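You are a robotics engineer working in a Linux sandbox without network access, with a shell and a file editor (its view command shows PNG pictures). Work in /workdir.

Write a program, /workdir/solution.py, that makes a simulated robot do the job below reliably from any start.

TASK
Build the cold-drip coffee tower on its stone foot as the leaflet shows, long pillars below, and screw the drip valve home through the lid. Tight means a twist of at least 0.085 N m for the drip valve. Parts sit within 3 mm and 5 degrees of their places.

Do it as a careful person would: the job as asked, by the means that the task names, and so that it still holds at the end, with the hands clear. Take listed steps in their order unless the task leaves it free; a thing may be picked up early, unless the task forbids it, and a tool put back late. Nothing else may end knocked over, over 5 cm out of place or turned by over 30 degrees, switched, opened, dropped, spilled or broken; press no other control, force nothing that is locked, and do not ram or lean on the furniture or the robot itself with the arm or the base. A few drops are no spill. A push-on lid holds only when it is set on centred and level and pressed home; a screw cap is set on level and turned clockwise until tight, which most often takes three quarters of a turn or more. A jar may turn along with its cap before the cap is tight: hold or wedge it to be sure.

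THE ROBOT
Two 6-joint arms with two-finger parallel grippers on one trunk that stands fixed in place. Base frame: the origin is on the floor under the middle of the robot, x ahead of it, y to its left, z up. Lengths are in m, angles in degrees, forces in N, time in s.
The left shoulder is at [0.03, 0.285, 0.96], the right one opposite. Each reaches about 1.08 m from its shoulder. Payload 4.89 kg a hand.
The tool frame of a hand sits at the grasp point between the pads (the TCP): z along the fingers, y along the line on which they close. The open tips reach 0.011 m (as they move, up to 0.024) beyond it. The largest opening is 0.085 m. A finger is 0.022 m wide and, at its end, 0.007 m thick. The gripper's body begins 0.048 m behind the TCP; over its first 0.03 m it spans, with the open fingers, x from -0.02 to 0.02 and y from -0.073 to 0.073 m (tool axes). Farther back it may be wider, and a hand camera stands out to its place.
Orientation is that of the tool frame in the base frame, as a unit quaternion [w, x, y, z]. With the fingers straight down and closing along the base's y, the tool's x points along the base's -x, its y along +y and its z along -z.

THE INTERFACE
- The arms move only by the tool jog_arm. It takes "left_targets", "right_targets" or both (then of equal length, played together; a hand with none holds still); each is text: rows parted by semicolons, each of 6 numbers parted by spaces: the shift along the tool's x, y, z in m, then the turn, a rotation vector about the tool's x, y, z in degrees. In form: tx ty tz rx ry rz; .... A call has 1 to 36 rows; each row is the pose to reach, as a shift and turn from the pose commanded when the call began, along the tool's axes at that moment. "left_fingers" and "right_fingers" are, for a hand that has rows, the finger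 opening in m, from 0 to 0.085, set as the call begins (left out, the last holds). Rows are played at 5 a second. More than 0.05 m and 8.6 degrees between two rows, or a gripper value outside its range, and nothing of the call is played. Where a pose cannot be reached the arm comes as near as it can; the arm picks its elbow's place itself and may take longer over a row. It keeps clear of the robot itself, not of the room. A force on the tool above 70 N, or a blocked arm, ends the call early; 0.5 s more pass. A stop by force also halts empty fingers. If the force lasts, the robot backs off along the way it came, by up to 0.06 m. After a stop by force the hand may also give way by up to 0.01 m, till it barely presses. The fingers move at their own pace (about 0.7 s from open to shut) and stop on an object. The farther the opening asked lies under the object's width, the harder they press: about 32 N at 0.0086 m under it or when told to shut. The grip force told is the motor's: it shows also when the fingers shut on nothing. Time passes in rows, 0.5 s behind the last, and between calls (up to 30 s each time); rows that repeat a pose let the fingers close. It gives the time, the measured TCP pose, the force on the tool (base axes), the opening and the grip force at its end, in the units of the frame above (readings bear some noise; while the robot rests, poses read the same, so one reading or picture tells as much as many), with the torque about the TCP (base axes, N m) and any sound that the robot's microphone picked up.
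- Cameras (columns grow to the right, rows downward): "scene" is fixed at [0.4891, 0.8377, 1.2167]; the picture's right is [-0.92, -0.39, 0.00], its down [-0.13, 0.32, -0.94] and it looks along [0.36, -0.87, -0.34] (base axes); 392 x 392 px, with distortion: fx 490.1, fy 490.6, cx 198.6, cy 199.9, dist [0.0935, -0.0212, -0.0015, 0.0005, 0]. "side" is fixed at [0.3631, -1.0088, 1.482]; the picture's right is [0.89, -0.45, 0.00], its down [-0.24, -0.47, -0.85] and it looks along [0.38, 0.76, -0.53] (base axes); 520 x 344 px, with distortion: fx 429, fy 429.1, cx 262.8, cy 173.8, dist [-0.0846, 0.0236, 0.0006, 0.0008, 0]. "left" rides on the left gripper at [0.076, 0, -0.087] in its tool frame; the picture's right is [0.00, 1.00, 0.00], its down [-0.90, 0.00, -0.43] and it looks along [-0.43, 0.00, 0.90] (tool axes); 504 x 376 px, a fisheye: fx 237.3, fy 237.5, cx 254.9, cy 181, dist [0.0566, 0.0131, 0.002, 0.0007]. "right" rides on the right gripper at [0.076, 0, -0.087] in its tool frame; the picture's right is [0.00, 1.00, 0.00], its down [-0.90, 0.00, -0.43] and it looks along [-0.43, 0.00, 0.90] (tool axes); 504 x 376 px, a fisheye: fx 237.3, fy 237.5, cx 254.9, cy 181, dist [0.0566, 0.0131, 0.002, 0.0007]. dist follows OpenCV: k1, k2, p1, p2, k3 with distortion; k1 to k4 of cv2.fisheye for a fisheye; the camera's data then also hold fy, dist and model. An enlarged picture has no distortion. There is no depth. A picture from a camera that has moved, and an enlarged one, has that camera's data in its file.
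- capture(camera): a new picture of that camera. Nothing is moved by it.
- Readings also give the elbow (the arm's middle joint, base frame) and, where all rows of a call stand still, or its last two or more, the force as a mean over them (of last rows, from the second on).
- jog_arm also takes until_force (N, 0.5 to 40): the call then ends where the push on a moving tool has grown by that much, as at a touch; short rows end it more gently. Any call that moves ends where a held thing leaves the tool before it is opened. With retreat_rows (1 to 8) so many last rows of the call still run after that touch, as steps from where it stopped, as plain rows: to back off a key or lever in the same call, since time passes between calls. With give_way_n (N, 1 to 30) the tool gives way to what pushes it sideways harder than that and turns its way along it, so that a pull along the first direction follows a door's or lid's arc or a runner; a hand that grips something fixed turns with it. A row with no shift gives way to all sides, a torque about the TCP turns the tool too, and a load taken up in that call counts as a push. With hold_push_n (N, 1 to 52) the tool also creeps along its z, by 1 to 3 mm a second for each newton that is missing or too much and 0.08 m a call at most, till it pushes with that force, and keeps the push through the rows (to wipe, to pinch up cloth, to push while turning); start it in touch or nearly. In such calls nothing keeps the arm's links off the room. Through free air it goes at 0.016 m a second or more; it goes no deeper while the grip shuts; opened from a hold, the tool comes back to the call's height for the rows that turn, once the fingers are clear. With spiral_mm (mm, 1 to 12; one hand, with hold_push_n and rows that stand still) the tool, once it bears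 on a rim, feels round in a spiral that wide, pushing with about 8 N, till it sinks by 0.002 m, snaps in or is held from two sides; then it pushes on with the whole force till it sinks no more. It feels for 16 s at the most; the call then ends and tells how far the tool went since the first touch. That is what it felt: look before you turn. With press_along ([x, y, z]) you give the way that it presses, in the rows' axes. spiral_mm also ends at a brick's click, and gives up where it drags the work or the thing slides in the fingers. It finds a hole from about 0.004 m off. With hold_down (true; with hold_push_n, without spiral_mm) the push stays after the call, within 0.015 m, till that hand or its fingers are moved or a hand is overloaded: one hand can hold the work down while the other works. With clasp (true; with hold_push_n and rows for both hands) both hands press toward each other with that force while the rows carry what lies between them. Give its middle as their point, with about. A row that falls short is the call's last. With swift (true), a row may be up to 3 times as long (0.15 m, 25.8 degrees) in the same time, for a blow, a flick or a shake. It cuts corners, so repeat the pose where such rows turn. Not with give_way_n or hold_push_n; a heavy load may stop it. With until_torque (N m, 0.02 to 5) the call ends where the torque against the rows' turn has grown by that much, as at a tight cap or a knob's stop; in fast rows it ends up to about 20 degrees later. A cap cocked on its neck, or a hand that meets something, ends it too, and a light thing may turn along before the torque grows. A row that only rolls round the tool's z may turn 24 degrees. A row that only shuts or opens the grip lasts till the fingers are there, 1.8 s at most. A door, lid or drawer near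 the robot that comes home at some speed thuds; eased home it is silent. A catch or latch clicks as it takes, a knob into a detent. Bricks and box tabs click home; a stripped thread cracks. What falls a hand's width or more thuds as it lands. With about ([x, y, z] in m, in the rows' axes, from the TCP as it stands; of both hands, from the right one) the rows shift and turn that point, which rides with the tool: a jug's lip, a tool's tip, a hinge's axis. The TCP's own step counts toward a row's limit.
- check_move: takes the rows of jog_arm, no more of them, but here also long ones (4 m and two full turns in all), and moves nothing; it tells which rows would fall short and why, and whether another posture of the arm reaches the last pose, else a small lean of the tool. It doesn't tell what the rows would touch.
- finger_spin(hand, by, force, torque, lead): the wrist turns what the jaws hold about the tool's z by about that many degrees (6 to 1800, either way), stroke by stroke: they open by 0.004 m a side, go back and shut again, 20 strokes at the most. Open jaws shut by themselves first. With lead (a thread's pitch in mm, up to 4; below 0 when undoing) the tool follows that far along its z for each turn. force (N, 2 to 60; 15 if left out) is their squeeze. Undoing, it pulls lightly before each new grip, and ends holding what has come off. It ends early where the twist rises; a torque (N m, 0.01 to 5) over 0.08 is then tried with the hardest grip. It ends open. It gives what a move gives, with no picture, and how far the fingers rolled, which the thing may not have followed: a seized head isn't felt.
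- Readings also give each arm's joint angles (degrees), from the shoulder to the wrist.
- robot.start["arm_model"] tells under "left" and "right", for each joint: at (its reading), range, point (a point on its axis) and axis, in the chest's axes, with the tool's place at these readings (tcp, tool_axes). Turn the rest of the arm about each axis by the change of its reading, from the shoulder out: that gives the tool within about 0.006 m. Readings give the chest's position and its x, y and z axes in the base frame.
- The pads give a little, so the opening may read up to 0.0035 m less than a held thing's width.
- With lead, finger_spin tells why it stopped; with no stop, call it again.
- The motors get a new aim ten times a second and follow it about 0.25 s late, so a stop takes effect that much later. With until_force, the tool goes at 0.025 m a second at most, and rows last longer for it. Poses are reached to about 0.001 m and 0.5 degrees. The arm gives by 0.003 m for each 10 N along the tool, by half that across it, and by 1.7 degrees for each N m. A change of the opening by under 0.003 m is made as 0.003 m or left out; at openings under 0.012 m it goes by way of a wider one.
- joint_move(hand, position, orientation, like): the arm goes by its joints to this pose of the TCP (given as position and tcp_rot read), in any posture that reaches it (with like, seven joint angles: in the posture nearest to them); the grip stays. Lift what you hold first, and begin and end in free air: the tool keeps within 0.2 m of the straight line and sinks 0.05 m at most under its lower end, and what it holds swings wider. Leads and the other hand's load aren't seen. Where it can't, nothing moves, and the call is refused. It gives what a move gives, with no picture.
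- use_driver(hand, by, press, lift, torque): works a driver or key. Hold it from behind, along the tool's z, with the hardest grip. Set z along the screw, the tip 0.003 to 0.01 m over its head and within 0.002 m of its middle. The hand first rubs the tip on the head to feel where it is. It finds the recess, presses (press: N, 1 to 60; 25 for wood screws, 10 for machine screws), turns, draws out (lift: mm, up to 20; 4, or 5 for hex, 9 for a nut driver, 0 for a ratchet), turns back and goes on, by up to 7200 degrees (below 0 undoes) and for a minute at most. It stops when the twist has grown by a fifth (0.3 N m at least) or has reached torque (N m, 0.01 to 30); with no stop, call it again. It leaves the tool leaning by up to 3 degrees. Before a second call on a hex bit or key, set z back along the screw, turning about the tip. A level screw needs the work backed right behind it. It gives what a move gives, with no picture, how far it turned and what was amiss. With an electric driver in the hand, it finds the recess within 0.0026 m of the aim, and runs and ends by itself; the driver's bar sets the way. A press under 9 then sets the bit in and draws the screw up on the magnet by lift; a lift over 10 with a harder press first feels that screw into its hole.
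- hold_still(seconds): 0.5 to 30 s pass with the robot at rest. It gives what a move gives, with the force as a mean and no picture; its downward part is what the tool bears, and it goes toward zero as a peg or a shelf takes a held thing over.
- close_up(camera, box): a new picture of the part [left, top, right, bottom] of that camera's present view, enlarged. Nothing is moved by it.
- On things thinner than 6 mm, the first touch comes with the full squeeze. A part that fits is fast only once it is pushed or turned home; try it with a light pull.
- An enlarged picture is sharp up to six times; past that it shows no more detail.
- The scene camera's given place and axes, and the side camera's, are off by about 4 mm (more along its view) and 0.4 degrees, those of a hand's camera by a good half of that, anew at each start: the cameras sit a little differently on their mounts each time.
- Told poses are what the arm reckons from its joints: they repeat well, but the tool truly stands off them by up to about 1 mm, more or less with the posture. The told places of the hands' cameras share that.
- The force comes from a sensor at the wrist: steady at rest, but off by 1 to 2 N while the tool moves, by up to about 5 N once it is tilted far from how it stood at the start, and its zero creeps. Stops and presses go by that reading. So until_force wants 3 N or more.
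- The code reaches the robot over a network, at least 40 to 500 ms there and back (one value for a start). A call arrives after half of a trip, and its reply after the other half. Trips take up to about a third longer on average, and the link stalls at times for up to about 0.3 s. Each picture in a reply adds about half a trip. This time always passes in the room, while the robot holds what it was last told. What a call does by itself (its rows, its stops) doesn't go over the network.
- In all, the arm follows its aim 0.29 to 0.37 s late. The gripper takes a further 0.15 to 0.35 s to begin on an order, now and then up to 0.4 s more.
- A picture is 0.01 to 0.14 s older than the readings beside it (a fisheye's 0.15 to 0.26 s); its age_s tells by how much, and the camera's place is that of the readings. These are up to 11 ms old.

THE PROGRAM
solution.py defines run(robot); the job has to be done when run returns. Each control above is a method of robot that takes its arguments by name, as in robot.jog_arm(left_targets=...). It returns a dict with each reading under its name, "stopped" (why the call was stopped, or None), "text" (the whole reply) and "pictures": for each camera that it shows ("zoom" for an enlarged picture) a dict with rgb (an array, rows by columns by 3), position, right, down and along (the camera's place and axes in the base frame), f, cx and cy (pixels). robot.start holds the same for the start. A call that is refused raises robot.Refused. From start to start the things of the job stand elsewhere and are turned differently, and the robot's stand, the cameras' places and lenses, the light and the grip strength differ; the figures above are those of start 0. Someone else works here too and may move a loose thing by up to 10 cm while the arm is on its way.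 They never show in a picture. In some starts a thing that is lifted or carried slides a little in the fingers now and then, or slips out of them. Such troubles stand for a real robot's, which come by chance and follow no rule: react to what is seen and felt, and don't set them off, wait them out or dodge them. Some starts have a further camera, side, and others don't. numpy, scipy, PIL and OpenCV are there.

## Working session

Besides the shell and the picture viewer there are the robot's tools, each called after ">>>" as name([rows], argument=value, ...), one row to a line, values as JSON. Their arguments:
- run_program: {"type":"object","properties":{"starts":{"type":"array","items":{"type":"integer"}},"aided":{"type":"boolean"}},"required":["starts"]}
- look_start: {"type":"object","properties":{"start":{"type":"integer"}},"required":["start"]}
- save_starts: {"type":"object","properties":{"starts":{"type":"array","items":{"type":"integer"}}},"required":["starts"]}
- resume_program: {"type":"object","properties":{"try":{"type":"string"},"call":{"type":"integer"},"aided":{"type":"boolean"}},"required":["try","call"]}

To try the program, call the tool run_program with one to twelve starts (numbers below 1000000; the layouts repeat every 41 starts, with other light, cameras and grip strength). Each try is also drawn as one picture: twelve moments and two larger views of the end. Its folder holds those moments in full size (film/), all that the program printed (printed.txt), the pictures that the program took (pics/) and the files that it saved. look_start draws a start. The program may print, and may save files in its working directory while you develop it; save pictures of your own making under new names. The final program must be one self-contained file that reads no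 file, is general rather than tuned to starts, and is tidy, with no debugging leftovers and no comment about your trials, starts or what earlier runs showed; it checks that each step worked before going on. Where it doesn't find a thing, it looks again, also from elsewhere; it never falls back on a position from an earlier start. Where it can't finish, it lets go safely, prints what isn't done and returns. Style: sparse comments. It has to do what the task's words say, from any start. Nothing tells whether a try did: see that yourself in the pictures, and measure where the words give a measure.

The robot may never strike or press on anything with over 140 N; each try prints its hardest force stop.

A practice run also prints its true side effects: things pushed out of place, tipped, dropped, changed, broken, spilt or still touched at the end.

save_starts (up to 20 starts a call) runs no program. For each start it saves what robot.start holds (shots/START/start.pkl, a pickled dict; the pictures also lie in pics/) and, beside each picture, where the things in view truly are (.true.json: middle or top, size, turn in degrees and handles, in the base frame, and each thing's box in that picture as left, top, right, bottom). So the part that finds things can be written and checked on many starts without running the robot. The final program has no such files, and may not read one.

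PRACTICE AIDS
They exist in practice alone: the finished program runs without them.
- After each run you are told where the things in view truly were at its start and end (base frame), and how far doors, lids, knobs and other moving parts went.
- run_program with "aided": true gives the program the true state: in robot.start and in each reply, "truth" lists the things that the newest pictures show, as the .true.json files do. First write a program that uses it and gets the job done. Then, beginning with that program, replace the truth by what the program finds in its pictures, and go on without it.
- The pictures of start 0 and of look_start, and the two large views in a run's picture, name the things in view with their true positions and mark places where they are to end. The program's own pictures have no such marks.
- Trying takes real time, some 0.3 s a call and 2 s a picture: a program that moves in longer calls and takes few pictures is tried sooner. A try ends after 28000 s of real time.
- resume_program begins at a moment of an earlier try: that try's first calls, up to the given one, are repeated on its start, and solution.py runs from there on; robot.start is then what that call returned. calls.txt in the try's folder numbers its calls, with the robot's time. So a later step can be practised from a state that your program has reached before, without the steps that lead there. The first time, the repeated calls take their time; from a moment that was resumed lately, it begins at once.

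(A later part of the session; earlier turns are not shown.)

>>> run_program(starts=[1,3,4,7,12,19,24,26,28,30,31,6], aided=true)

```text
start 1: the program ran to its end; ended at 50 s after 30 calls; force stops 0; side effects: none; picture: runs/017_start1/film.png
truly, at the start (base frame, m): tower foot middle [0.785, 0.02, 0.752], turned -90.0 degrees; long pillar middle [0.895, -0.145, 0.812], turned -90.0 degrees; long pillar middle [0.895, -0.215, 0.812], turned -90.0 degrees; long pillar middle [0.895, -0.285, 0.812], turned -90.0 degrees; ring shelf middle [0.773, 0.246, 0.757], turned -92.0 degrees; short pillar middle [0.83, -0.145, 0.795], turned -90.0 degrees; short pillar middle [0.83, -0.215, 0.795], turned -90.0 degrees; short pillar middle [0.83, -0.285, 0.795], turned -90.0 degrees; ring shelf middle [0.941, 0.414, 0.757], turned 2.0 degrees; coffee carafe middle [0.794, 0.407, 0.791], turned -84.0 degrees; grounds beaker middle [0.744, -0.155, 0.786], turned -90.0 degrees; stemmed filter middle [0.94, -0.349, 0.789], turned 100.0 degrees; water globe middle [0.938, 0.208, 0.789], turned -92.0 degrees; globe lid middle [0.81, -0.378, 0.761], turned 162.0 degrees; drip valve middle [0.742, -0.35, 0.803], turned 90.0 degrees; wide glassware board middle [0.843, 0.31, 0.744], turned -92.0 degrees
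truly, at the end (base frame, m): tower foot middle [0.785, 0.02, 0.752], turned -90.0 degrees; long pillar middle [0.895, -0.145, 0.812], turned -90.0 degrees; long pillar middle [0.895, -0.215, 0.812], turned -90.0 degrees; long pillar middle [0.895, -0.285, 0.812], turned -90.0 degrees; ring shelf middle [0.773, 0.246, 0.757], turned -92.0 degrees; short pillar middle [0.83, -0.145, 0.795], turned -90.0 degrees; short pillar middle [0.83, -0.215, 0.795], turned -90.0 degrees; short pillar middle [0.83, -0.285, 0.795], turned -90.0 degrees; ring shelf middle [0.941, 0.414, 0.757], turned 2.0 degrees; coffee carafe middle [0.794, 0.407, 0.791], turned -84.0 degrees; grounds beaker middle [0.744, -0.155, 0.786], turned -90.0 degrees; stemmed filter middle [0.94, -0.349, 0.789], turned 100.0 degrees; water globe middle [0.938, 0.208, 0.789], turned -92.0 degrees; globe lid middle [0.81, -0.378, 0.761], turned 162.0 degrees; drip valve middle [0.742, -0.35, 0.803], turned 90.0 degrees

start 3: the program ran to its end; ended at 47 s after 30 calls; force stops 0; side effects: none; picture: runs/017_start3/film.png
truly, at the start (base frame, m): tower foot middle [0.835, 0.02, 0.752], turned -90.0 degrees; long pillar middle [0.945, -0.145, 0.812], turned -90.0 degrees; long pillar middle [0.945, -0.215, 0.812], turned -90.0 degrees; long pillar middle [0.945, -0.285, 0.812], turned -90.0 degrees; ring shelf middle [0.832, 0.229, 0.757], turned -90.0 degrees; short pillar middle [0.88, -0.145, 0.795], turned -90.0 degrees; short pillar middle [0.88, -0.215, 0.795], turned -90.0 degrees; short pillar middle [0.88, -0.285, 0.795], turned -90.0 degrees; ring shelf middle [0.976, 0.432, 0.757], turned -138.0 degrees; coffee carafe middle [0.773, 0.37, 0.791], turned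 -161.0 degrees; grounds beaker middle [0.794, -0.155, 0.786], turned -90.0 degrees; stemmed filter middle [0.814, -0.296, 0.793], turned 1.0 degrees; water globe middle [1.0, 0.122, 0.786], turned 141.0 degrees; globe lid middle [0.977, -0.337, 0.759], turned 4.0 degrees; drip valve middle [0.792, -0.35, 0.803], turned 90.0 degrees; wide glassware board middle [0.9, 0.295, 0.744], turned -90.0 degrees
truly, at the end (base frame, m): tower foot middle [0.835, 0.02, 0.752], turned -90.0 degrees; long pillar middle [0.945, -0.145, 0.812], turned -90.0 degrees; long pillar middle [0.945, -0.215, 0.812], turned -90.0 degrees; long pillar middle [0.945, -0.285, 0.812], turned -90.0 degrees; ring shelf middle [0.832, 0.229, 0.757], turned -90.0 degrees; short pillar middle [0.88, -0.145, 0.795], turned -90.0 degrees; short pillar middle [0.88, -0.215, 0.795], turned -90.0 degrees; short pillar middle [0.88, -0.285, 0.795], turned -90.0 degrees; ring shelf middle [0.976, 0.432, 0.757], turned -138.0 degrees; coffee carafe middle [0.773, 0.37, 0.791], turned -161.0 degrees; grounds beaker middle [0.794, -0.155, 0.786], turned -90.0 degrees; stemmed filter middle [0.814, -0.296, 0.793], turned 1.0 degrees; water globe middle [1.0, 0.122, 0.786], turned 141.0 degrees; globe lid middle [0.977, -0.337, 0.759], turned 4.0 degrees; drip valve middle [0.792, -0.35, 0.803], turned 90.0 degrees

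start 4: the program ran to its end; ended at 50 s after 30 calls; force stops 0; side effects: none; picture: runs/017_start4/film.png
truly, at the start (base frame, m): tower foot middle [0.785, -0.08, 0.752], turned -90.0 degrees; long pillar middle [0.895, -0.245, 0.812], turned -90.0 degrees; long pillar middle [0.895, -0.315, 0.812], turned -90.0 degrees; long pillar middle [0.895, -0.385, 0.812], turned -90.0 degrees; ring shelf middle [0.782, 0.13, 0.757], turned -90.0 degrees; short pillar middle [0.83, -0.245, 0.795], turned -90.0 degrees; short pillar middle [0.83, -0.315, 0.795], turned -90.0 degrees; short pillar middle [0.83, -0.385, 0.795], turned -90.0 degrees; ring shelf middle [0.918, 0.261, 0.757], turned -90.0 degrees; coffee carafe middle [0.765, 0.266, 0.791], turned 78.0 degrees; grounds beaker middle [0.744, -0.255, 0.786], turned -90.0 degrees; stemmed filter middle [0.742, -0.355, 0.793], turned -90.0 degrees; water globe middle [0.951, 0.019, 0.785], turned 146.0 degrees; globe lid middle [0.958, -0.343, 0.753], turned -89.0 degrees; drip valve middle [0.742, -0.45, 0.803], turned 90.0 degrees; pillar board middle [0.81, -0.355, 0.756], turned -90.0 degrees
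truly, at the end (base frame, m): tower foot middle [0.785, -0.08, 0.752], turned -90.0 degrees; long pillar middle [0.895, -0.245, 0.812], turned -90.0 degrees; long pillar middle [0.895, -0.315, 0.812], turned -90.0 degrees; long pillar middle [0.895, -0.385, 0.812], turned -90.0 degrees; ring shelf middle [0.782, 0.13, 0.757], turned -90.0 degrees; short pillar middle [0.83, -0.245, 0.795], turned -90.0 degrees; short pillar middle [0.83, -0.315, 0.795], turned -90.0 degrees; short pillar middle [0.83, -0.385, 0.795], turned -90.0 degrees; ring shelf middle [0.918, 0.261, 0.757], turned -90.0 degrees; coffee carafe middle [0.765, 0.266, 0.791], turned 78.0 degrees; grounds beaker middle [0.744, -0.255, 0.786], turned -90.0 degrees; stemmed filter middle [0.742, -0.355, 0.793], turned -90.0 degrees; water globe middle [0.951, 0.019, 0.785], turned 146.0 degrees; globe lid middle [0.958, -0.343, 0.753], turned -89.0 degrees; drip valve middle [0.742, -0.45, 0.803], turned 90.0 degrees

start 7: the program ran to its end; ended at 42 s after 30 calls; force stops 0; side effects: none; picture: runs/017_start7/film.png
truly, at the start (base frame, m): tower foot middle [0.835, -0.08, 0.752], turned -90.0 degrees; long pillar middle [0.945, -0.245, 0.812], turned -90.0 degrees; long pillar middle [0.945, -0.315, 0.812], turned -90.0 degrees; long pillar middle [0.945, -0.385, 0.812], turned -90.0 degrees; ring shelf middle [0.822, 0.138, 0.757], turned -94.0 degrees; short pillar middle [0.88, -0.245, 0.795], turned -90.0 degrees; short pillar middle [0.88, -0.315, 0.795], turned -90.0 degrees; short pillar middle [0.88, -0.385, 0.795], turned -90.0 degrees; ring shelf middle [0.966, 0.261, 0.757], turned -94.0 degrees; coffee carafe middle [0.819, 0.326, 0.791], turned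 -26.0 degrees; grounds beaker middle [0.794, -0.255, 0.786], turned -90.0 degrees; stemmed filter middle [1.018, -0.335, 0.785], turned -72.0 degrees; water globe middle [0.99, 0.021, 0.786], turned 179.0 degrees; globe lid middle [0.969, -0.448, 0.761], turned -36.0 degrees; drip valve middle [0.792, -0.45, 0.803], turned 90.0 degrees; wide glassware board middle [0.894, 0.199, 0.744], turned -94.0 degrees
truly, at the end (base frame, m): tower foot middle [0.835, -0.08, 0.752], turned -90.0 degrees; long pillar middle [0.945, -0.245, 0.812], turned -90.0 degrees; long pillar middle [0.945, -0.315, 0.812], turned -90.0 degrees; long pillar middle [0.945, -0.385, 0.812], turned -90.0 degrees; ring shelf middle [0.822, 0.138, 0.757], turned -94.0 degrees; short pillar middle [0.88, -0.245, 0.795], turned -90.0 degrees; short pillar middle [0.88, -0.315, 0.795], turned -90.0 degrees; short pillar middle [0.88, -0.385, 0.795], turned -90.0 degrees; ring shelf middle [0.966, 0.261, 0.757], turned -94.0 degrees; coffee carafe middle [0.819, 0.326, 0.791], turned -26.0 degrees; grounds beaker middle [0.794, -0.255, 0.786], turned -90.0 degrees; stemmed filter middle [1.018, -0.335, 0.785], turned -72.0 degrees; water globe middle [0.99, 0.021, 0.786], turned 179.0 degrees; globe lid middle [0.969, -0.448, 0.761], turned -36.0 degrees; drip valve middle [0.792, -0.45, 0.803], turned 90.0 degrees

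start 12: the program ran to its end; ended at 42 s after 30 calls; force stops 0; side effects: none; picture: runs/017_start12/film.png
truly, at the start (base frame, m): tower foot middle [0.785, -0.03, 0.752], turned -90.0 degrees; long pillar middle [0.895, -0.195, 0.812], turned -90.0 degrees; long pillar middle [0.895, -0.265, 0.812], turned -90.0 degrees; long pillar middle [0.895, -0.335, 0.812], turned -90.0 degrees; ring shelf middle [0.782, 0.179, 0.757], turned -90.0 degrees; short pillar middle [0.83, -0.195, 0.795], turned -90.0 degrees; short pillar middle [0.83, -0.265, 0.795], turned -90.0 degrees; short pillar middle [0.83, -0.335, 0.795], turned -90.0 degrees; ring shelf middle [0.895, 0.374, 0.757], turned -108.0 degrees; coffee carafe middle [0.711, 0.367, 0.791], turned 132.0 degrees; grounds beaker middle [0.744, -0.205, 0.786], turned -90.0 degrees; stemmed filter middle [0.94, -0.441, 0.789], turned 54.0 degrees; water globe middle [0.951, 0.124, 0.789], turned 56.0 degrees; globe lid middle [0.964, -0.238, 0.753], turned 91.0 degrees; drip valve middle [0.742, -0.4, 0.803], turned 90.0 degrees; pillar board middle [0.81, -0.305, 0.756], turned -90.0 degrees
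truly, at the end (base frame, m): tower foot middle [0.785, -0.03, 0.752], turned -90.0 degrees; long pillar middle [0.895, -0.195, 0.812], turned -90.0 degrees; long pillar middle [0.895, -0.265, 0.812], turned -90.0 degrees; long pillar middle [0.895, -0.335, 0.812], turned -90.0 degrees; ring shelf middle [0.782, 0.179, 0.757], turned -90.0 degrees; short pillar middle [0.83, -0.195, 0.795], turned -90.0 degrees; short pillar middle [0.83, -0.265, 0.795], turned -90.0 degrees; short pillar middle [0.83, -0.335, 0.795], turned -90.0 degrees; ring shelf middle [0.895, 0.374, 0.757], turned -108.0 degrees; coffee carafe middle [0.711, 0.367, 0.791], turned 132.0 degrees; grounds beaker middle [0.744, -0.205, 0.786], turned -90.0 degrees; stemmed filter middle [0.94, -0.441, 0.789], turned 54.0 degrees; water globe middle [0.951, 0.124, 0.789], turned 56.0 degrees; globe lid middle [0.964, -0.238, 0.753], turned 91.0 degrees; drip valve middle [0.742, -0.4, 0.803], turned 90.0 degrees

start 19: the program ran to its end; ended at 41 s after 30 calls; force stops 0; side effects: none; picture: runs/017_start19/film.png
truly, at the start (base frame, m): tower foot middle [0.785, -0.03, 0.752], turned -90.0 degrees; long pillar middle [0.895, -0.195, 0.812], turned -90.0 degrees; long pillar middle [0.895, -0.265, 0.812], turned -90.0 degrees; long pillar middle [0.895, -0.335, 0.812], turned -90.0 degrees; ring shelf middle [0.772, 0.196, 0.757], turned -93.0 degrees; short pillar middle [0.83, -0.195, 0.795], turned -90.0 degrees; short pillar middle [0.83, -0.265, 0.795], turned -90.0 degrees; short pillar middle [0.83, -0.335, 0.795], turned -90.0 degrees; ring shelf middle [0.915, 0.321, 0.757], turned -93.0 degrees; coffee carafe middle [0.772, 0.372, 0.791], turned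 68.0 degrees; grounds beaker middle [0.744, -0.205, 0.786], turned -90.0 degrees; stemmed filter middle [0.745, -0.344, 0.793], turned -91.0 degrees; water globe middle [0.957, 0.069, 0.781], turned 174.0 degrees; globe lid middle [0.94, -0.433, 0.757], turned 135.0 degrees; drip valve middle [0.742, -0.4, 0.803], turned 90.0 degrees; wide glassware board middle [0.844, 0.259, 0.744], turned -93.0 degrees
truly, at the end (base frame, m): tower foot middle [0.785, -0.03, 0.752], turned -90.0 degrees; long pillar middle [0.895, -0.195, 0.812], turned -90.0 degrees; long pillar middle [0.895, -0.265, 0.812], turned -90.0 degrees; long pillar middle [0.895, -0.335, 0.812], turned -90.0 degrees; ring shelf middle [0.772, 0.196, 0.757], turned -93.0 degrees; short pillar middle [0.83, -0.195, 0.795], turned -90.0 degrees; short pillar middle [0.83, -0.265, 0.795], turned -90.0 degrees; short pillar middle [0.83, -0.335, 0.795], turned -90.0 degrees; ring shelf middle [0.915, 0.321, 0.757], turned -93.0 degrees; coffee carafe middle [0.772, 0.372, 0.791], turned 68.0 degrees; grounds beaker middle [0.744, -0.205, 0.786], turned -90.0 degrees; stemmed filter middle [0.745, -0.344, 0.793], turned -91.0 degrees; water globe middle [0.957, 0.069, 0.781], turned 174.0 degrees; globe lid middle [0.94, -0.433, 0.757], turned 135.0 degrees; drip valve middle [0.742, -0.4, 0.803], turned 90.0 degrees

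start 24: the program ran to its end; ended at 45 s after 30 calls; force stops 0; side effects: none; picture: runs/017_start24/film.png
truly, at the start (base frame, m): tower foot middle [0.785, -0.03, 0.752], turned -90.0 degrees; long pillar middle [0.895, -0.195, 0.812], turned -90.0 degrees; long pillar middle [0.895, -0.265, 0.812], turned -90.0 degrees; long pillar middle [0.895, -0.335, 0.812], turned -90.0 degrees; ring shelf middle [0.786, 0.168, 0.757], turned -87.0 degrees; short pillar middle [0.83, -0.195, 0.795], turned -90.0 degrees; short pillar middle [0.83, -0.265, 0.795], turned -90.0 degrees; short pillar middle [0.83, -0.335, 0.795], turned -90.0 degrees; ring shelf middle [0.915, 0.307, 0.757], turned -87.0 degrees; coffee carafe middle [0.753, 0.372, 0.791], turned 6.0 degrees; grounds beaker middle [0.744, -0.205, 0.786], turned -90.0 degrees; stemmed filter middle [0.754, -0.347, 0.793], turned 5.0 degrees; water globe middle [0.947, -0.03, 0.781], turned -46.0 degrees; globe lid middle [1.049, -0.4, 0.753], turned -133.0 degrees; drip valve middle [0.742, -0.4, 0.803], turned 90.0 degrees
truly, at the end (base frame, m): tower foot middle [0.785, -0.03, 0.752], turned -90.0 degrees; long pillar middle [0.895, -0.195, 0.812], turned -90.0 degrees; long pillar middle [0.895, -0.265, 0.812], turned -90.0 degrees; long pillar middle [0.895, -0.335, 0.812], turned -90.0 degrees; ring shelf middle [0.786, 0.168, 0.757], turned -87.0 degrees; short pillar middle [0.83, -0.195, 0.795], turned -90.0 degrees; short pillar middle [0.83, -0.265, 0.795], turned -90.0 degrees; short pillar middle [0.83, -0.335, 0.795], turned -90.0 degrees; ring shelf middle [0.915, 0.307, 0.757], turned -87.0 degrees; coffee carafe middle [0.753, 0.372, 0.791], turned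 6.0 degrees; grounds beaker middle [0.744, -0.205, 0.786], turned -90.0 degrees; stemmed filter middle [0.754, -0.347, 0.793], turned 5.0 degrees; water globe middle [0.947, -0.03, 0.781], turned -46.0 degrees; globe lid middle [1.049, -0.4, 0.753], turned -133.0 degrees; drip valve middle [0.742, -0.4, 0.803], turned 90.0 degrees

start 26: the program ran to its end; ended at 43 s after 30 calls; force stops 0; side effects: none; picture: runs/017_start26/film.png
truly, at the start (base frame, m): tower foot middle [0.785, -0.03, 0.752], turned -90.0 degrees; long pillar middle [0.895, -0.195, 0.812], turned -90.0 degrees; long pillar middle [0.895, -0.265, 0.812], turned -90.0 degrees; long pillar middle [0.895, -0.335, 0.812], turned -90.0 degrees; ring shelf middle [0.778, 0.176, 0.757], turned -91.0 degrees; short pillar middle [0.83, -0.195, 0.795], turned -90.0 degrees; short pillar middle [0.83, -0.265, 0.795], turned -90.0 degrees; short pillar middle [0.83, -0.335, 0.795], turned -90.0 degrees; ring shelf middle [0.91, 0.356, 0.757], turned 5.0 degrees; coffee carafe middle [0.742, 0.373, 0.791], turned -11.0 degrees; grounds beaker middle [0.744, -0.205, 0.786], turned -90.0 degrees; stemmed filter middle [0.937, -0.422, 0.79], turned -77.0 degrees; water globe middle [0.948, 0.09, 0.789], turned 46.0 degrees; globe lid middle [0.85, -0.415, 0.761], turned -90.0 degrees; drip valve middle [0.742, -0.4, 0.803], turned 90.0 degrees; wide glassware board middle [0.847, 0.24, 0.744], turned -91.0 degrees
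truly, at the end (base frame, m): tower foot middle [0.785, -0.03, 0.752], turned -90.0 degrees; long pillar middle [0.895, -0.195, 0.812], turned -90.0 degrees; long pillar middle [0.895, -0.265, 0.812], turned -90.0 degrees; long pillar middle [0.895, -0.335, 0.812], turned -90.0 degrees; ring shelf middle [0.778, 0.176, 0.757], turned -91.0 degrees; short pillar middle [0.83, -0.195, 0.795], turned -90.0 degrees; short pillar middle [0.83, -0.265, 0.795], turned -90.0 degrees; short pillar middle [0.83, -0.335, 0.795], turned -90.0 degrees; ring shelf middle [0.91, 0.356, 0.757], turned 5.0 degrees; coffee carafe middle [0.742, 0.373, 0.791], turned -11.0 degrees; grounds beaker middle [0.744, -0.205, 0.786], turned -90.0 degrees; stemmed filter middle [0.937, -0.422, 0.79], turned -77.0 degrees; water globe middle [0.948, 0.09, 0.789], turned 46.0 degrees; globe lid middle [0.85, -0.415, 0.761], turned -90.0 degrees; drip valve middle [0.742, -0.4, 0.803], turned 90.0 degrees

start 28: the program ran to its end; ended at 51 s after 30 calls; force stops 0; side effects: none; picture: runs/017_start28/film.png
truly, at the start (base frame, m): tower foot middle [0.785, -0.08, 0.752], turned -90.0 degrees; long pillar middle [0.895, -0.245, 0.812], turned -90.0 degrees; long pillar middle [0.895, -0.315, 0.812], turned -90.0 degrees; long pillar middle [0.895, -0.385, 0.812], turned -90.0 degrees; ring shelf middle [0.782, 0.129, 0.757], turned -90.0 degrees; short pillar middle [0.83, -0.245, 0.795], turned -90.0 degrees; short pillar middle [0.83, -0.315, 0.795], turned -90.0 degrees; short pillar middle [0.83, -0.385, 0.795], turned -90.0 degrees; ring shelf middle [0.916, 0.334, 0.757], turned 167.0 degrees; coffee carafe middle [0.724, 0.309, 0.791], turned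 114.0 degrees; grounds beaker middle [0.744, -0.255, 0.786], turned -90.0 degrees; stemmed filter middle [0.954, -0.317, 0.785], turned -144.0 degrees; water globe middle [0.921, 0.113, 0.789], turned -4.0 degrees; globe lid middle [0.925, -0.449, 0.76], turned -62.0 degrees; drip valve middle [0.742, -0.45, 0.803], turned 90.0 degrees; pillar board middle [0.81, -0.355, 0.756], turned -90.0 degrees
truly, at the end (base frame, m): tower foot middle [0.785, -0.08, 0.752], turned -90.0 degrees; long pillar middle [0.895, -0.245, 0.812], turned -90.0 degrees; long pillar middle [0.895, -0.315, 0.812], turned -90.0 degrees; long pillar middle [0.895, -0.385, 0.812], turned -90.0 degrees; ring shelf middle [0.782, 0.129, 0.757], turned -90.0 degrees; short pillar middle [0.83, -0.245, 0.795], turned -90.0 degrees; short pillar middle [0.83, -0.315, 0.795], turned -90.0 degrees; short pillar middle [0.83, -0.385, 0.795], turned -90.0 degrees; ring shelf middle [0.916, 0.334, 0.757], turned 167.0 degrees; coffee carafe middle [0.724, 0.309, 0.791], turned 114.0 degrees; grounds beaker middle [0.744, -0.255, 0.786], turned -90.0 degrees; stemmed filter middle [0.954, -0.317, 0.785], turned -144.0 degrees; water globe middle [0.921, 0.113, 0.789], turned -4.0 degrees; globe lid middle [0.925, -0.449, 0.76], turned -62.0 degrees; drip valve middle [0.742, -0.45, 0.803], turned 90.0 degrees

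start 30: the program ran to its end; ended at 44 s after 30 calls; force stops 0; side effects: none; picture: runs/017_start30/film.png
truly, at the start (base frame, m): tower foot middle [0.835, -0.08, 0.752], turned -90.0 degrees; long pillar middle [0.945, -0.245, 0.812], turned -90.0 degrees; long pillar middle [0.945, -0.315, 0.812], turned -90.0 degrees; long pillar middle [0.945, -0.385, 0.812], turned -90.0 degrees; ring shelf middle [0.828, 0.162, 0.757], turned -93.0 degrees; short pillar middle [0.88, -0.245, 0.795], turned -90.0 degrees; short pillar middle [0.88, -0.315, 0.795], turned -90.0 degrees; short pillar middle [0.88, -0.385, 0.795], turned -90.0 degrees; ring shelf middle [0.97, 0.287, 0.757], turned -93.0 degrees; coffee carafe middle [0.764, 0.315, 0.791], turned 140.0 degrees; grounds beaker middle [0.794, -0.255, 0.786], turned -90.0 degrees; stemmed filter middle [1.013, -0.341, 0.785], turned -44.0 degrees; water globe middle [1.004, -0.056, 0.781], turned 8.0 degrees; globe lid middle [0.985, -0.48, 0.758], turned -176.0 degrees; drip valve middle [0.792, -0.45, 0.803], turned 90.0 degrees; pillar board middle [0.86, -0.355, 0.756], turned -90.0 degrees
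truly, at the end (base frame, m): tower foot middle [0.835, -0.08, 0.752], turned -90.0 degrees; long pillar middle [0.945, -0.245, 0.812], turned -90.0 degrees; long pillar middle [0.945, -0.315, 0.812], turned -90.0 degrees; long pillar middle [0.945, -0.385, 0.812], turned -90.0 degrees; ring shelf middle [0.828, 0.162, 0.757], turned -93.0 degrees; short pillar middle [0.88, -0.245, 0.795], turned -90.0 degrees; short pillar middle [0.88, -0.315, 0.795], turned -90.0 degrees; short pillar middle [0.88, -0.385, 0.795], turned -90.0 degrees; ring shelf middle [0.97, 0.287, 0.757], turned -93.0 degrees; coffee carafe middle [0.764, 0.315, 0.791], turned 140.0 degrees; grounds beaker middle [0.794, -0.255, 0.786], turned -90.0 degrees; stemmed filter middle [1.013, -0.341, 0.785], turned -44.0 degrees; water globe middle [1.004, -0.056, 0.781], turned 8.0 degrees; globe lid middle [0.985, -0.48, 0.758], turned -176.0 degrees; drip valve middle [0.792, -0.45, 0.803], turned 90.0 degrees

start 31: the program ran to its end; ended at 39 s after 30 calls; force stops 0; side effects: none; picture: runs/017_start31/film.png
truly, at the start (base frame, m): tower foot middle [0.785, -0.03, 0.752], turned -90.0 degrees; long pillar middle [0.895, -0.195, 0.812], turned -90.0 degrees; long pillar middle [0.895, -0.265, 0.812], turned -90.0 degrees; long pillar middle [0.895, -0.335, 0.812], turned -90.0 degrees; ring shelf middle [0.787, 0.172, 0.757], turned -88.0 degrees; short pillar middle [0.83, -0.195, 0.795], turned -90.0 degrees; short pillar middle [0.83, -0.265, 0.795], turned -90.0 degrees; short pillar middle [0.83, -0.335, 0.795], turned -90.0 degrees; ring shelf middle [0.918, 0.309, 0.757], turned -88.0 degrees; coffee carafe middle [0.748, 0.314, 0.791],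 turned -121.0 degrees; grounds beaker middle [0.744, -0.205, 0.786], turned -90.0 degrees; stemmed filter middle [0.939, -0.399, 0.789], turned -165.0 degrees; water globe middle [0.936, -0.052, 0.781], turned 3.0 degrees; globe lid middle [0.82, -0.44, 0.761], turned -35.0 degrees; drip valve middle [0.742, -0.4, 0.803], turned 90.0 degrees; pillar board middle [0.81, -0.305, 0.756], turned -90.0 degrees
truly, at the end (base frame, m): tower foot middle [0.785, -0.03, 0.752], turned -90.0 degrees; long pillar middle [0.895, -0.195, 0.812], turned -90.0 degrees; long pillar middle [0.895, -0.265, 0.812], turned -90.0 degrees; long pillar middle [0.895, -0.335, 0.812], turned -90.0 degrees; ring shelf middle [0.787, 0.172, 0.757], turned -88.0 degrees; short pillar middle [0.83, -0.195, 0.795], turned -90.0 degrees; short pillar middle [0.83, -0.265, 0.795], turned -90.0 degrees; short pillar middle [0.83, -0.335, 0.795], turned -90.0 degrees; ring shelf middle [0.918, 0.309, 0.757], turned -88.0 degrees; coffee carafe middle [0.748, 0.314, 0.791], turned -121.0 degrees; grounds beaker middle [0.744, -0.205, 0.786], turned -90.0 degrees; stemmed filter middle [0.939, -0.399, 0.789], turned -165.0 degrees; water globe middle [0.936, -0.052, 0.781], turned 3.0 degrees; globe lid middle [0.82, -0.44, 0.761], turned -35.0 degrees; drip valve middle [0.742, -0.4, 0.803], turned 90.0 degrees

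start 6: the program ran to its end; ended at 45 s after 30 calls; force stops 0; side effects: none; picture: runs/017_start6/film.png
truly, at the start (base frame, m): tower foot middle [0.785, -0.13, 0.752], turned -90.0 degrees; long pillar middle [0.895, -0.295, 0.812], turned -90.0 degrees; long pillar middle [0.895, -0.365, 0.812], turned -90.0 degrees; long pillar middle [0.895, -0.435, 0.812], turned -90.0 degrees; ring shelf middle [0.787, 0.101, 0.757], turned -91.0 degrees; short pillar middle [0.83, -0.295, 0.795], turned -90.0 degrees; short pillar middle [0.83, -0.365, 0.795], turned -90.0 degrees; short pillar middle [0.83, -0.435, 0.795], turned -90.0 degrees; ring shelf middle [0.925, 0.232, 0.757], turned -91.0 degrees; coffee carafe middle [0.721, 0.266, 0.791], turned 22.0 degrees; grounds beaker middle [0.744, -0.305, 0.786], turned -90.0 degrees; stemmed filter middle [0.809, -0.494, 0.793], turned 132.0 degrees; water globe middle [0.946, -0.157, 0.781], turned 123.0 degrees; globe lid middle [0.906, -0.52, 0.761], turned -98.0 degrees; drip valve middle [0.742, -0.5, 0.803], turned 90.0 degrees; pillar board middle [0.81, -0.405, 0.756], turned -90.0 degrees
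truly, at the end (base frame, m): tower foot middle [0.785, -0.13, 0.752], turned -90.0 degrees; long pillar middle [0.895, -0.295, 0.812], turned -90.0 degrees; long pillar middle [0.895, -0.365, 0.812], turned -90.0 degrees; long pillar middle [0.895, -0.435, 0.812], turned -90.0 degrees; ring shelf middle [0.787, 0.101, 0.757], turned -91.0 degrees; short pillar middle [0.83, -0.295, 0.795], turned -90.0 degrees; short pillar middle [0.83, -0.365, 0.795], turned -90.0 degrees; short pillar middle [0.83, -0.435, 0.795], turned -90.0 degrees; ring shelf middle [0.925, 0.232, 0.757], turned -91.0 degrees; coffee carafe middle [0.721, 0.266, 0.791], turned 22.0 degrees; grounds beaker middle [0.744, -0.305, 0.786], turned -90.0 degrees; stemmed filter middle [0.809, -0.494, 0.793], turned 132.0 degrees; water globe middle [0.946, -0.157, 0.781], turned 123.0 degrees; globe lid middle [0.906, -0.52, 0.761], turned -98.0 degrees; drip valve middle [0.742, -0.5, 0.803], turned 90.0 degrees
```

```bash
ls /workdir/runs | tail -12
```

```text
017_start1
017_start12
017_start19
017_start24
017_start26
017_start28
017_start3
017_start30
017_start31
017_start4
017_start6
017_start7
```

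```bash
cd /workdir; ls dev; cat dev/explib.py
```

```text
e1.py
e10.py
e11.py
e2.py
e3.py
e4.py
e5.py
e6.py
e7.py
e8.py
e9.py
explib.py
last.sh
sheet.py
v2.py
v3.py
v4.py
import math, json, pickle
import numpy as np, cv2
from scipy.spatial.transform import Rotation as Rot
UP=np.array([0,0,1.])
def unit(v):
    v=np.asarray(v,float); return v/np.linalg.norm(v)
def rot(axis,deg): return Rot.from_rotvec(unit(axis)*math.radians(deg)).as_matrix()
def quat(q): return Rot.from_quat([q[1],q[2],q[3],q[0]]).as_matrix()
def tool(yaw,tilt):
    "yaw: heading of -x of the tool; tilt>0 leans the fingers toward that heading"
    return rot(UP,yaw)@rot([0,1,0],-tilt)@np.diag([-1.,1,-1])
BASE={'left':np.array([.06,.42,.96]),'right':np.array([.06,-.42,.96])}
SG={'left':-1,'right':1}
def ik(hand,p,R):
    s=SG[hand]; z=R[:,2]; w=p-.242*z-BASE[hand]
    r=math.hypot(w[0],w[1]); psi=math.atan2(w[1],w[0])-math.asin(s*.134/r)
    h=np.array([math.cos(psi),math.sin(psi),0]); a=np.array([-h[1],h[0],0])
    d5=unit(np.cross(z,a)); j=w-.1*d5; u,v=j@h,j[2]; L=math.hypot(u,v)
    c=(L*L-.425**2-.392**2)/(2*.425*.392)
    if abs(c)>1: return None,.817-L
    q4=math.acos(c); q2=math.atan2(u,v)-math.atan2(.392*math.sin(q4),.425+.392*c)
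    q5=q2+q4+math.pi/2-math.atan2(d5@h,d5[2]); q6=math.acos(s*z@a)
    q7=s*math.atan2(np.cross(-d5,R[:,0])@z,-d5@R[:,0])
    return np.degrees([s*psi,q2,q4,q5,q6,q7]),.817-L
class Bot:
    def __init__(s,robot):
        s.r=robot; s.last={}; s.take(robot.start)
        s.cmd={h:s.pose(h) for h in BASE}; s.n=0
    def take(s,r):
        s.last.update(r); return r
    def pose(s,h): return np.array(s.last[h+'_position']),quat(s.last[h+'_tcp_rot'])
    def force(s,h): return np.array(s.last[h+'_ft_force'])
    def torque(s,h): return np.array(s.last[h+'_wrist_torque'])
    def rows(s,h,poses,fingers=None,**kw):
        p0,R0=s.cmd[h]
        t=';'.join(' '.join('%.5f'%v for v in [*(R0.T@(p-p0)),*Rot.from_matrix(R0.T@R).as_rotvec(degrees=True)]) for p,R in poses)
        a={h+'_targets':t}
        if fingers is not None: a[h+'_fingers']=fingers
        r=s.take(s.r.jog_arm(**a,**kw))
        s.cmd[h]=poses[-1] if not r['stopped'] and not kw else s.pose(h)
        return r
    def move(s,h,p,R=None,step=.04,deg=7,fingers=None,via=None,**kw):
        p0,R0=s.cmd[h]; p=np.array(p,float); R=R0 if R is None else R
        rv=Rot.from_matrix(R@R0.T).as_rotvec()
        n=max(1,math.ceil(max(np.linalg.norm(p-p0)/step,np.degrees(np.linalg.norm(rv))/deg)))
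        P=[(p0+(p-p0)*k/n,Rot.from_rotvec(rv*k/n).as_matrix()@R0) for k in range(1,n+1)]
        for i in range(0,n,20):
            r=s.rows(h,P[i:i+20],fingers,**kw)
            if r['stopped']: print('STOP',r['stopped']); break
        return r
    def grip(s,h,w,n=5): return s.rows(h,[s.cmd[h]]*n,w)
    def zoom(s,cam,pt,half):
        c=s.r.capture(camera=cam)['pictures'][cam]
        uv=project(c,np.array([pt]))[0]
        return s.r.close_up(camera=cam,box=[float(uv[0]-half*1.34),float(uv[1]-half),float(uv[0]+half*1.34),float(uv[1]+half)])
def project(c,P):
    q=(np.asarray(P)-c['position'])@np.array([c['right'],c['down'],c['along']]).T
    x,y=q[:,0]/q[:,2],q[:,1]/q[:,2]
    if c.get('model')=='fisheye':
        r=np.hypot(x,y)+1e-12; t=np.arctan(r); k=c['dist']; d=t*(1+k[0]*t**2+k[1]*t**4+k[2]*t**6+k[3]*t**8)/r
        x,y=x*d,y*d
    elif c.get('model')=='radial':
        k=c['dist'];r2=x*x+y*y;d=1+k[0]*r2+k[1]*r2*r2
        x,y=x*d+2*k[2]*x*y+k[3]*(r2+2*x*x),y*d+k[2]*(r2+2*y*y)+2*k[3]*x*y
    return np.c_[c['f']*x+c['cx'],c.get('fy',c['f'])*y+c['cy']]
def truth(r):
    t=r['truth']; return t['things'] if isinstance(t,dict) else t
def campose(pos,along,down):
    al=unit(along); dn=unit(np.array(down)-al*(al@down)); rt=np.cross(dn,al)
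    C=np.array([[0,1,0],[-.902,0,-.4316],[-.4316,0,.902]])
    R=np.array([rt,dn,al]).T@C
    return np.array(pos)-R@[.076,0,-.087],R
def look(b,h,tgt,az,el,dd,size):
    tgt=np.array(tgt); d=rot(UP,az)@rot([0,1,0],el)@[1,0,0]
    P,RR=campose(tgt-d*dd,d,rot(UP,az)@rot([0,1,0],el)@UP)
    b.move(h,P,RR); b.rows(h,[b.cmd[h]]*3)
    half=max(32,237*size/dd*.55)
    return b.r.close_up(camera=h,box=[255-half,181-half,255+half,181+half])
```

```bash
cd /workdir; cat dev/e6.py; cat dev/e11.py; cat dev/sheet.py; cat dev/last.sh; ls runs; ls shots/0 shots/0/pics
```

```text
def tip(w): return .024-.057+math.sqrt(.057**2-(w/2-.006)**2)
def run(robot):
    b=Bot(robot); T=truth(robot.start)
    def get(n,k=0): return sorted([t for t in T if t['name']==n],key=lambda t:(t['centre'][0],-t['centre'][1]))[k]
    F=np.array(get('tower foot')['centre']); F[2]=0
    def fresh(h,t):
        r=robot.capture(camera=h); c=[u for u in truth(r) if u['name']==t['name']]
        return min(c,key=lambda u:np.linalg.norm(np.array(u['centre'])-t['centre'])) if c else t
    def pick(h,t,low,w,tilt,yaw,off=(0,0,0),safe=.98,extra=.02):
        R=tool(yaw,tilt); dz=tip(w)*math.cos(math.radians(tilt))+.008*math.sin(math.radians(tilt))
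        for k in range(2):
            c=np.array(t['centre']); c[2]=t['foot_top_z'][0]
            p=c+off+UP*(low+dz)-np.array([*(R[:2,2]*(tip(w)-.008)),0])
            if k==0:
                q=b.cmd[h][0].copy(); q[2]=safe; b.move(h,q)
                b.move(h,[p[0],p[1],safe],R,fingers=min(.085,w+extra)); b.move(h,p+UP*.06); t=fresh(h,t)
        b.move(h,p+UP*.06); b.move(h,p+UP*.02); b.move(h,p,step=.01)
        r=b.grip(h,w-.012); print(t['name'],r[h+'_grip_width'],r[h+'_grip_force'])
        b.move(h,p+UP*.02,step=.01); b.move(h,[p[0],p[1],safe])
        return R.T@(c-p),tilt,w
    def place(h,g,tgt,yaw,depth,safe=.98,extra=.012,let=True):
        R=tool(yaw,g[1]); p=np.array(tgt)-R@g[0]
        b.move(h,[p[0],p[1],safe],R)
        for d in [(0,0),(0,1.5),(1.5,0),(0,-1.5),(-1.5,0),(2,2),(-2,2),(-2,-2),(2,-2)]:
            b.move(h,p+UP*(depth+.004)+[d[0]*.001,d[1]*.001,0],R); b.rows(h,[b.cmd[h]]*2)
            f0=b.force(h); q,Q=b.pose(h); e=q+Q@g[0]-tgt
            c=b.cmd[h][0]-[e[0]-d[0]*.001,e[1]-d[1]*.001,0]
            n=int((depth+.009)/.0015)
            r=b.rows(h,[(c-UP*.0015*k,R) for k in range(min(n,36))],until_force=12)
            q,Q=b.pose(h); e2=q+Q@g[0]-tgt
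            print('  ',d,np.round(e*1000,1),np.round(e2*1000,1),np.round(b.force(h)-f0,1),r['time_s'])
            if e2[2]<.0035: break
        if not let: return
        b.grip(h,min(.085,g[2]+extra)); b.move(h,p+UP*.03,step=.015); b.move(h,[p[0],p[1],safe])
    def park(h): b.move(h,[.6,-SG[h]*.35,1.15],tool(0,15))
    park('right')
    h='right'; b.move(h,[.72,-.2,.95],tool(20,20)); b.rows(h,[b.cmd[h]]*3); p0=b.cmd[h][0]
    for ax in (0,1):
        o=[]
        for d in [0,.3,.6,.9,1.2,1.5,1.8,1.5,1.2,.9,.6,.3,0,0,0,0]:
            b.rows(h,[(p0+np.eye(3)[ax]*d*.001,b.cmd[h][1])]); o.append(np.round((b.pose(h)[0]-p0)*1000,1))
        print(np.array(o).T)
    park('right')
    g=pick('left',get('water globe'),.071,.057,25,-25); place('left',g,[.6,.15,.74],-25,.004)
    G=dict(get('water globe')); G['centre']=[.6,.15,.781]
    g=pick('left',get('coffee carafe'),.071,.049,15,0); place('left',g,F+UP*.760,-25,.006); park('left')
    H=[F+rot(UP,a)@[.062,0,0] for a in (0,120,240)]
    for k in range(3):
        g=pick('right',get('long pillar',k),.095,.018,20,10,safe=1.03); place('right',g,H[k]+UP*.755,25,.009,safe=1.03)
    park('right')
    o=rot(UP,75)@[.0524,0,0]
    g=pick('left',get('ring shelf'),.002,.051,15,-15,off=o,extra=.012); place('left',g,F+UP*.873,-15,.009,extra=.008); park('left')
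    g=pick('right',get('grounds beaker'),.055,.055,15,10,safe=1.02); place('right',g,F+UP*.8545,25,.036,safe=1.02)
    g=pick('right',get('stemmed filter'),.078,.014,15,10,safe=1.05); place('right',g,F+UP*.8575,25,.02,safe=1.05)
    for k in range(3):
        g=pick('right',get('short pillar',k),.065,.018,20,10,safe=1.08); place('right',g,H[k]+UP*.882,25,.009,safe=1.08)
    park('right')
    g=pick('left',get('ring shelf',1),.002,.051,20,-15,off=o,extra=.012,safe=1.03); place('left',g,F+UP*.965,-15,.009,extra=.008,safe=1.03)
    g=pick('left',G,.071,.057,15,-15,safe=1.1); place('left',g,F+UP*.967,-25,.016,safe=1.1); park('left')
    g=pick('right',get('globe lid'),.017,.025,15,0,safe=1.12); place('right',g,F+UP*1.0415,25,.008,safe=1.12)
    robot.capture(camera='right')
    g=pick('right',get('drip valve'),.094,.025,15,0,safe=1.12)
    print('G',g)
    R=tool(25,15); p=F+UP*1.075-R@g[0]; b.move('right',[.68,-.35,p[2]],R); b.move('right',p)
    robot.capture(camera='right')
def run(robot):
    b=Bot(robot); log=[]
    for h in ('left','right'):
        s=SG[h]; q=b.cmd[h][0].copy(); q[2]=max(q[2],1.05); b.move(h,q); b.move(h,[.5,-s*.5,1.1],tool(0,15))
    for h,ys in (('left',((.68,.40,-5,18),(.86,.36,-5,18),(.85,.10,-15,20),(.68,.12,-10,18))),('right',((.68,-.44,5,18),(.87,-.46,5,18),(.86,-.22,10,20),(.68,-.17,10,18)))):
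        for x,y,yaw,t in ys:
            b.move(h,[x,y,1.0],tool(yaw,t)); b.rows(h,[b.cmd[h]]*2)
            r=robot.capture(camera=h)
            log.append((h,r['pictures'][h],b.pose(h),b.last[h+'_grip_width'],truth(r)))
        b.move(h,[.5,-SG[h]*.5,1.1],tool(0,15))
    pickle.dump(log,open('log.pkl','wb'))
import sys,glob
from PIL import Image,ImageDraw
def sheet(fs,n,name='/tmp/a.png',scale=1):
    ims=[Image.open(f).convert('RGB') for f in fs]
    if scale!=1: ims=[i.resize((int(i.width*scale),int(i.height*scale)),Image.LANCZOS) for i in ims]
    W=max(i.width for i in ims);H=max(i.height for i in ims)
    S=Image.new('RGB',(W*n,H*((len(ims)+n-1)//n)))
    for k,i in enumerate(ims):
        ImageDraw.Draw(i).text((2,2),fs[k].split('/')[-1][:-4],fill=(255,0,255)); S.paste(i,(k%n*W,k//n*H))
    S.save(name)
if __name__=='__main__':
    sheet(sys.argv[3:],int(sys.argv[1]),scale=float(sys.argv[2]))
ls -d /workdir/runs/* | tail -${1:-1}
003_start0
004_start0
005_start29
006_start29
007_start29
008_start29
009_start29
010_start29
011_start29
012_start29
013_start29
014_start29
015_start29
016_start41
017_start1
017_start12
017_start19
017_start24
017_start26
017_start28
017_start3
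017_start30
017_start31
017_start4
017_start6
017_start7
shots/0:
pics
start.pkl

shots/0/pics:
000_left.json
000_left.png
000_left.true.json
000_right.json
000_right.png
000_right.true.json
000_scene.json
000_scene.png
000_scene.true.json
000_side.json
000_side.png
000_side.true.json
```

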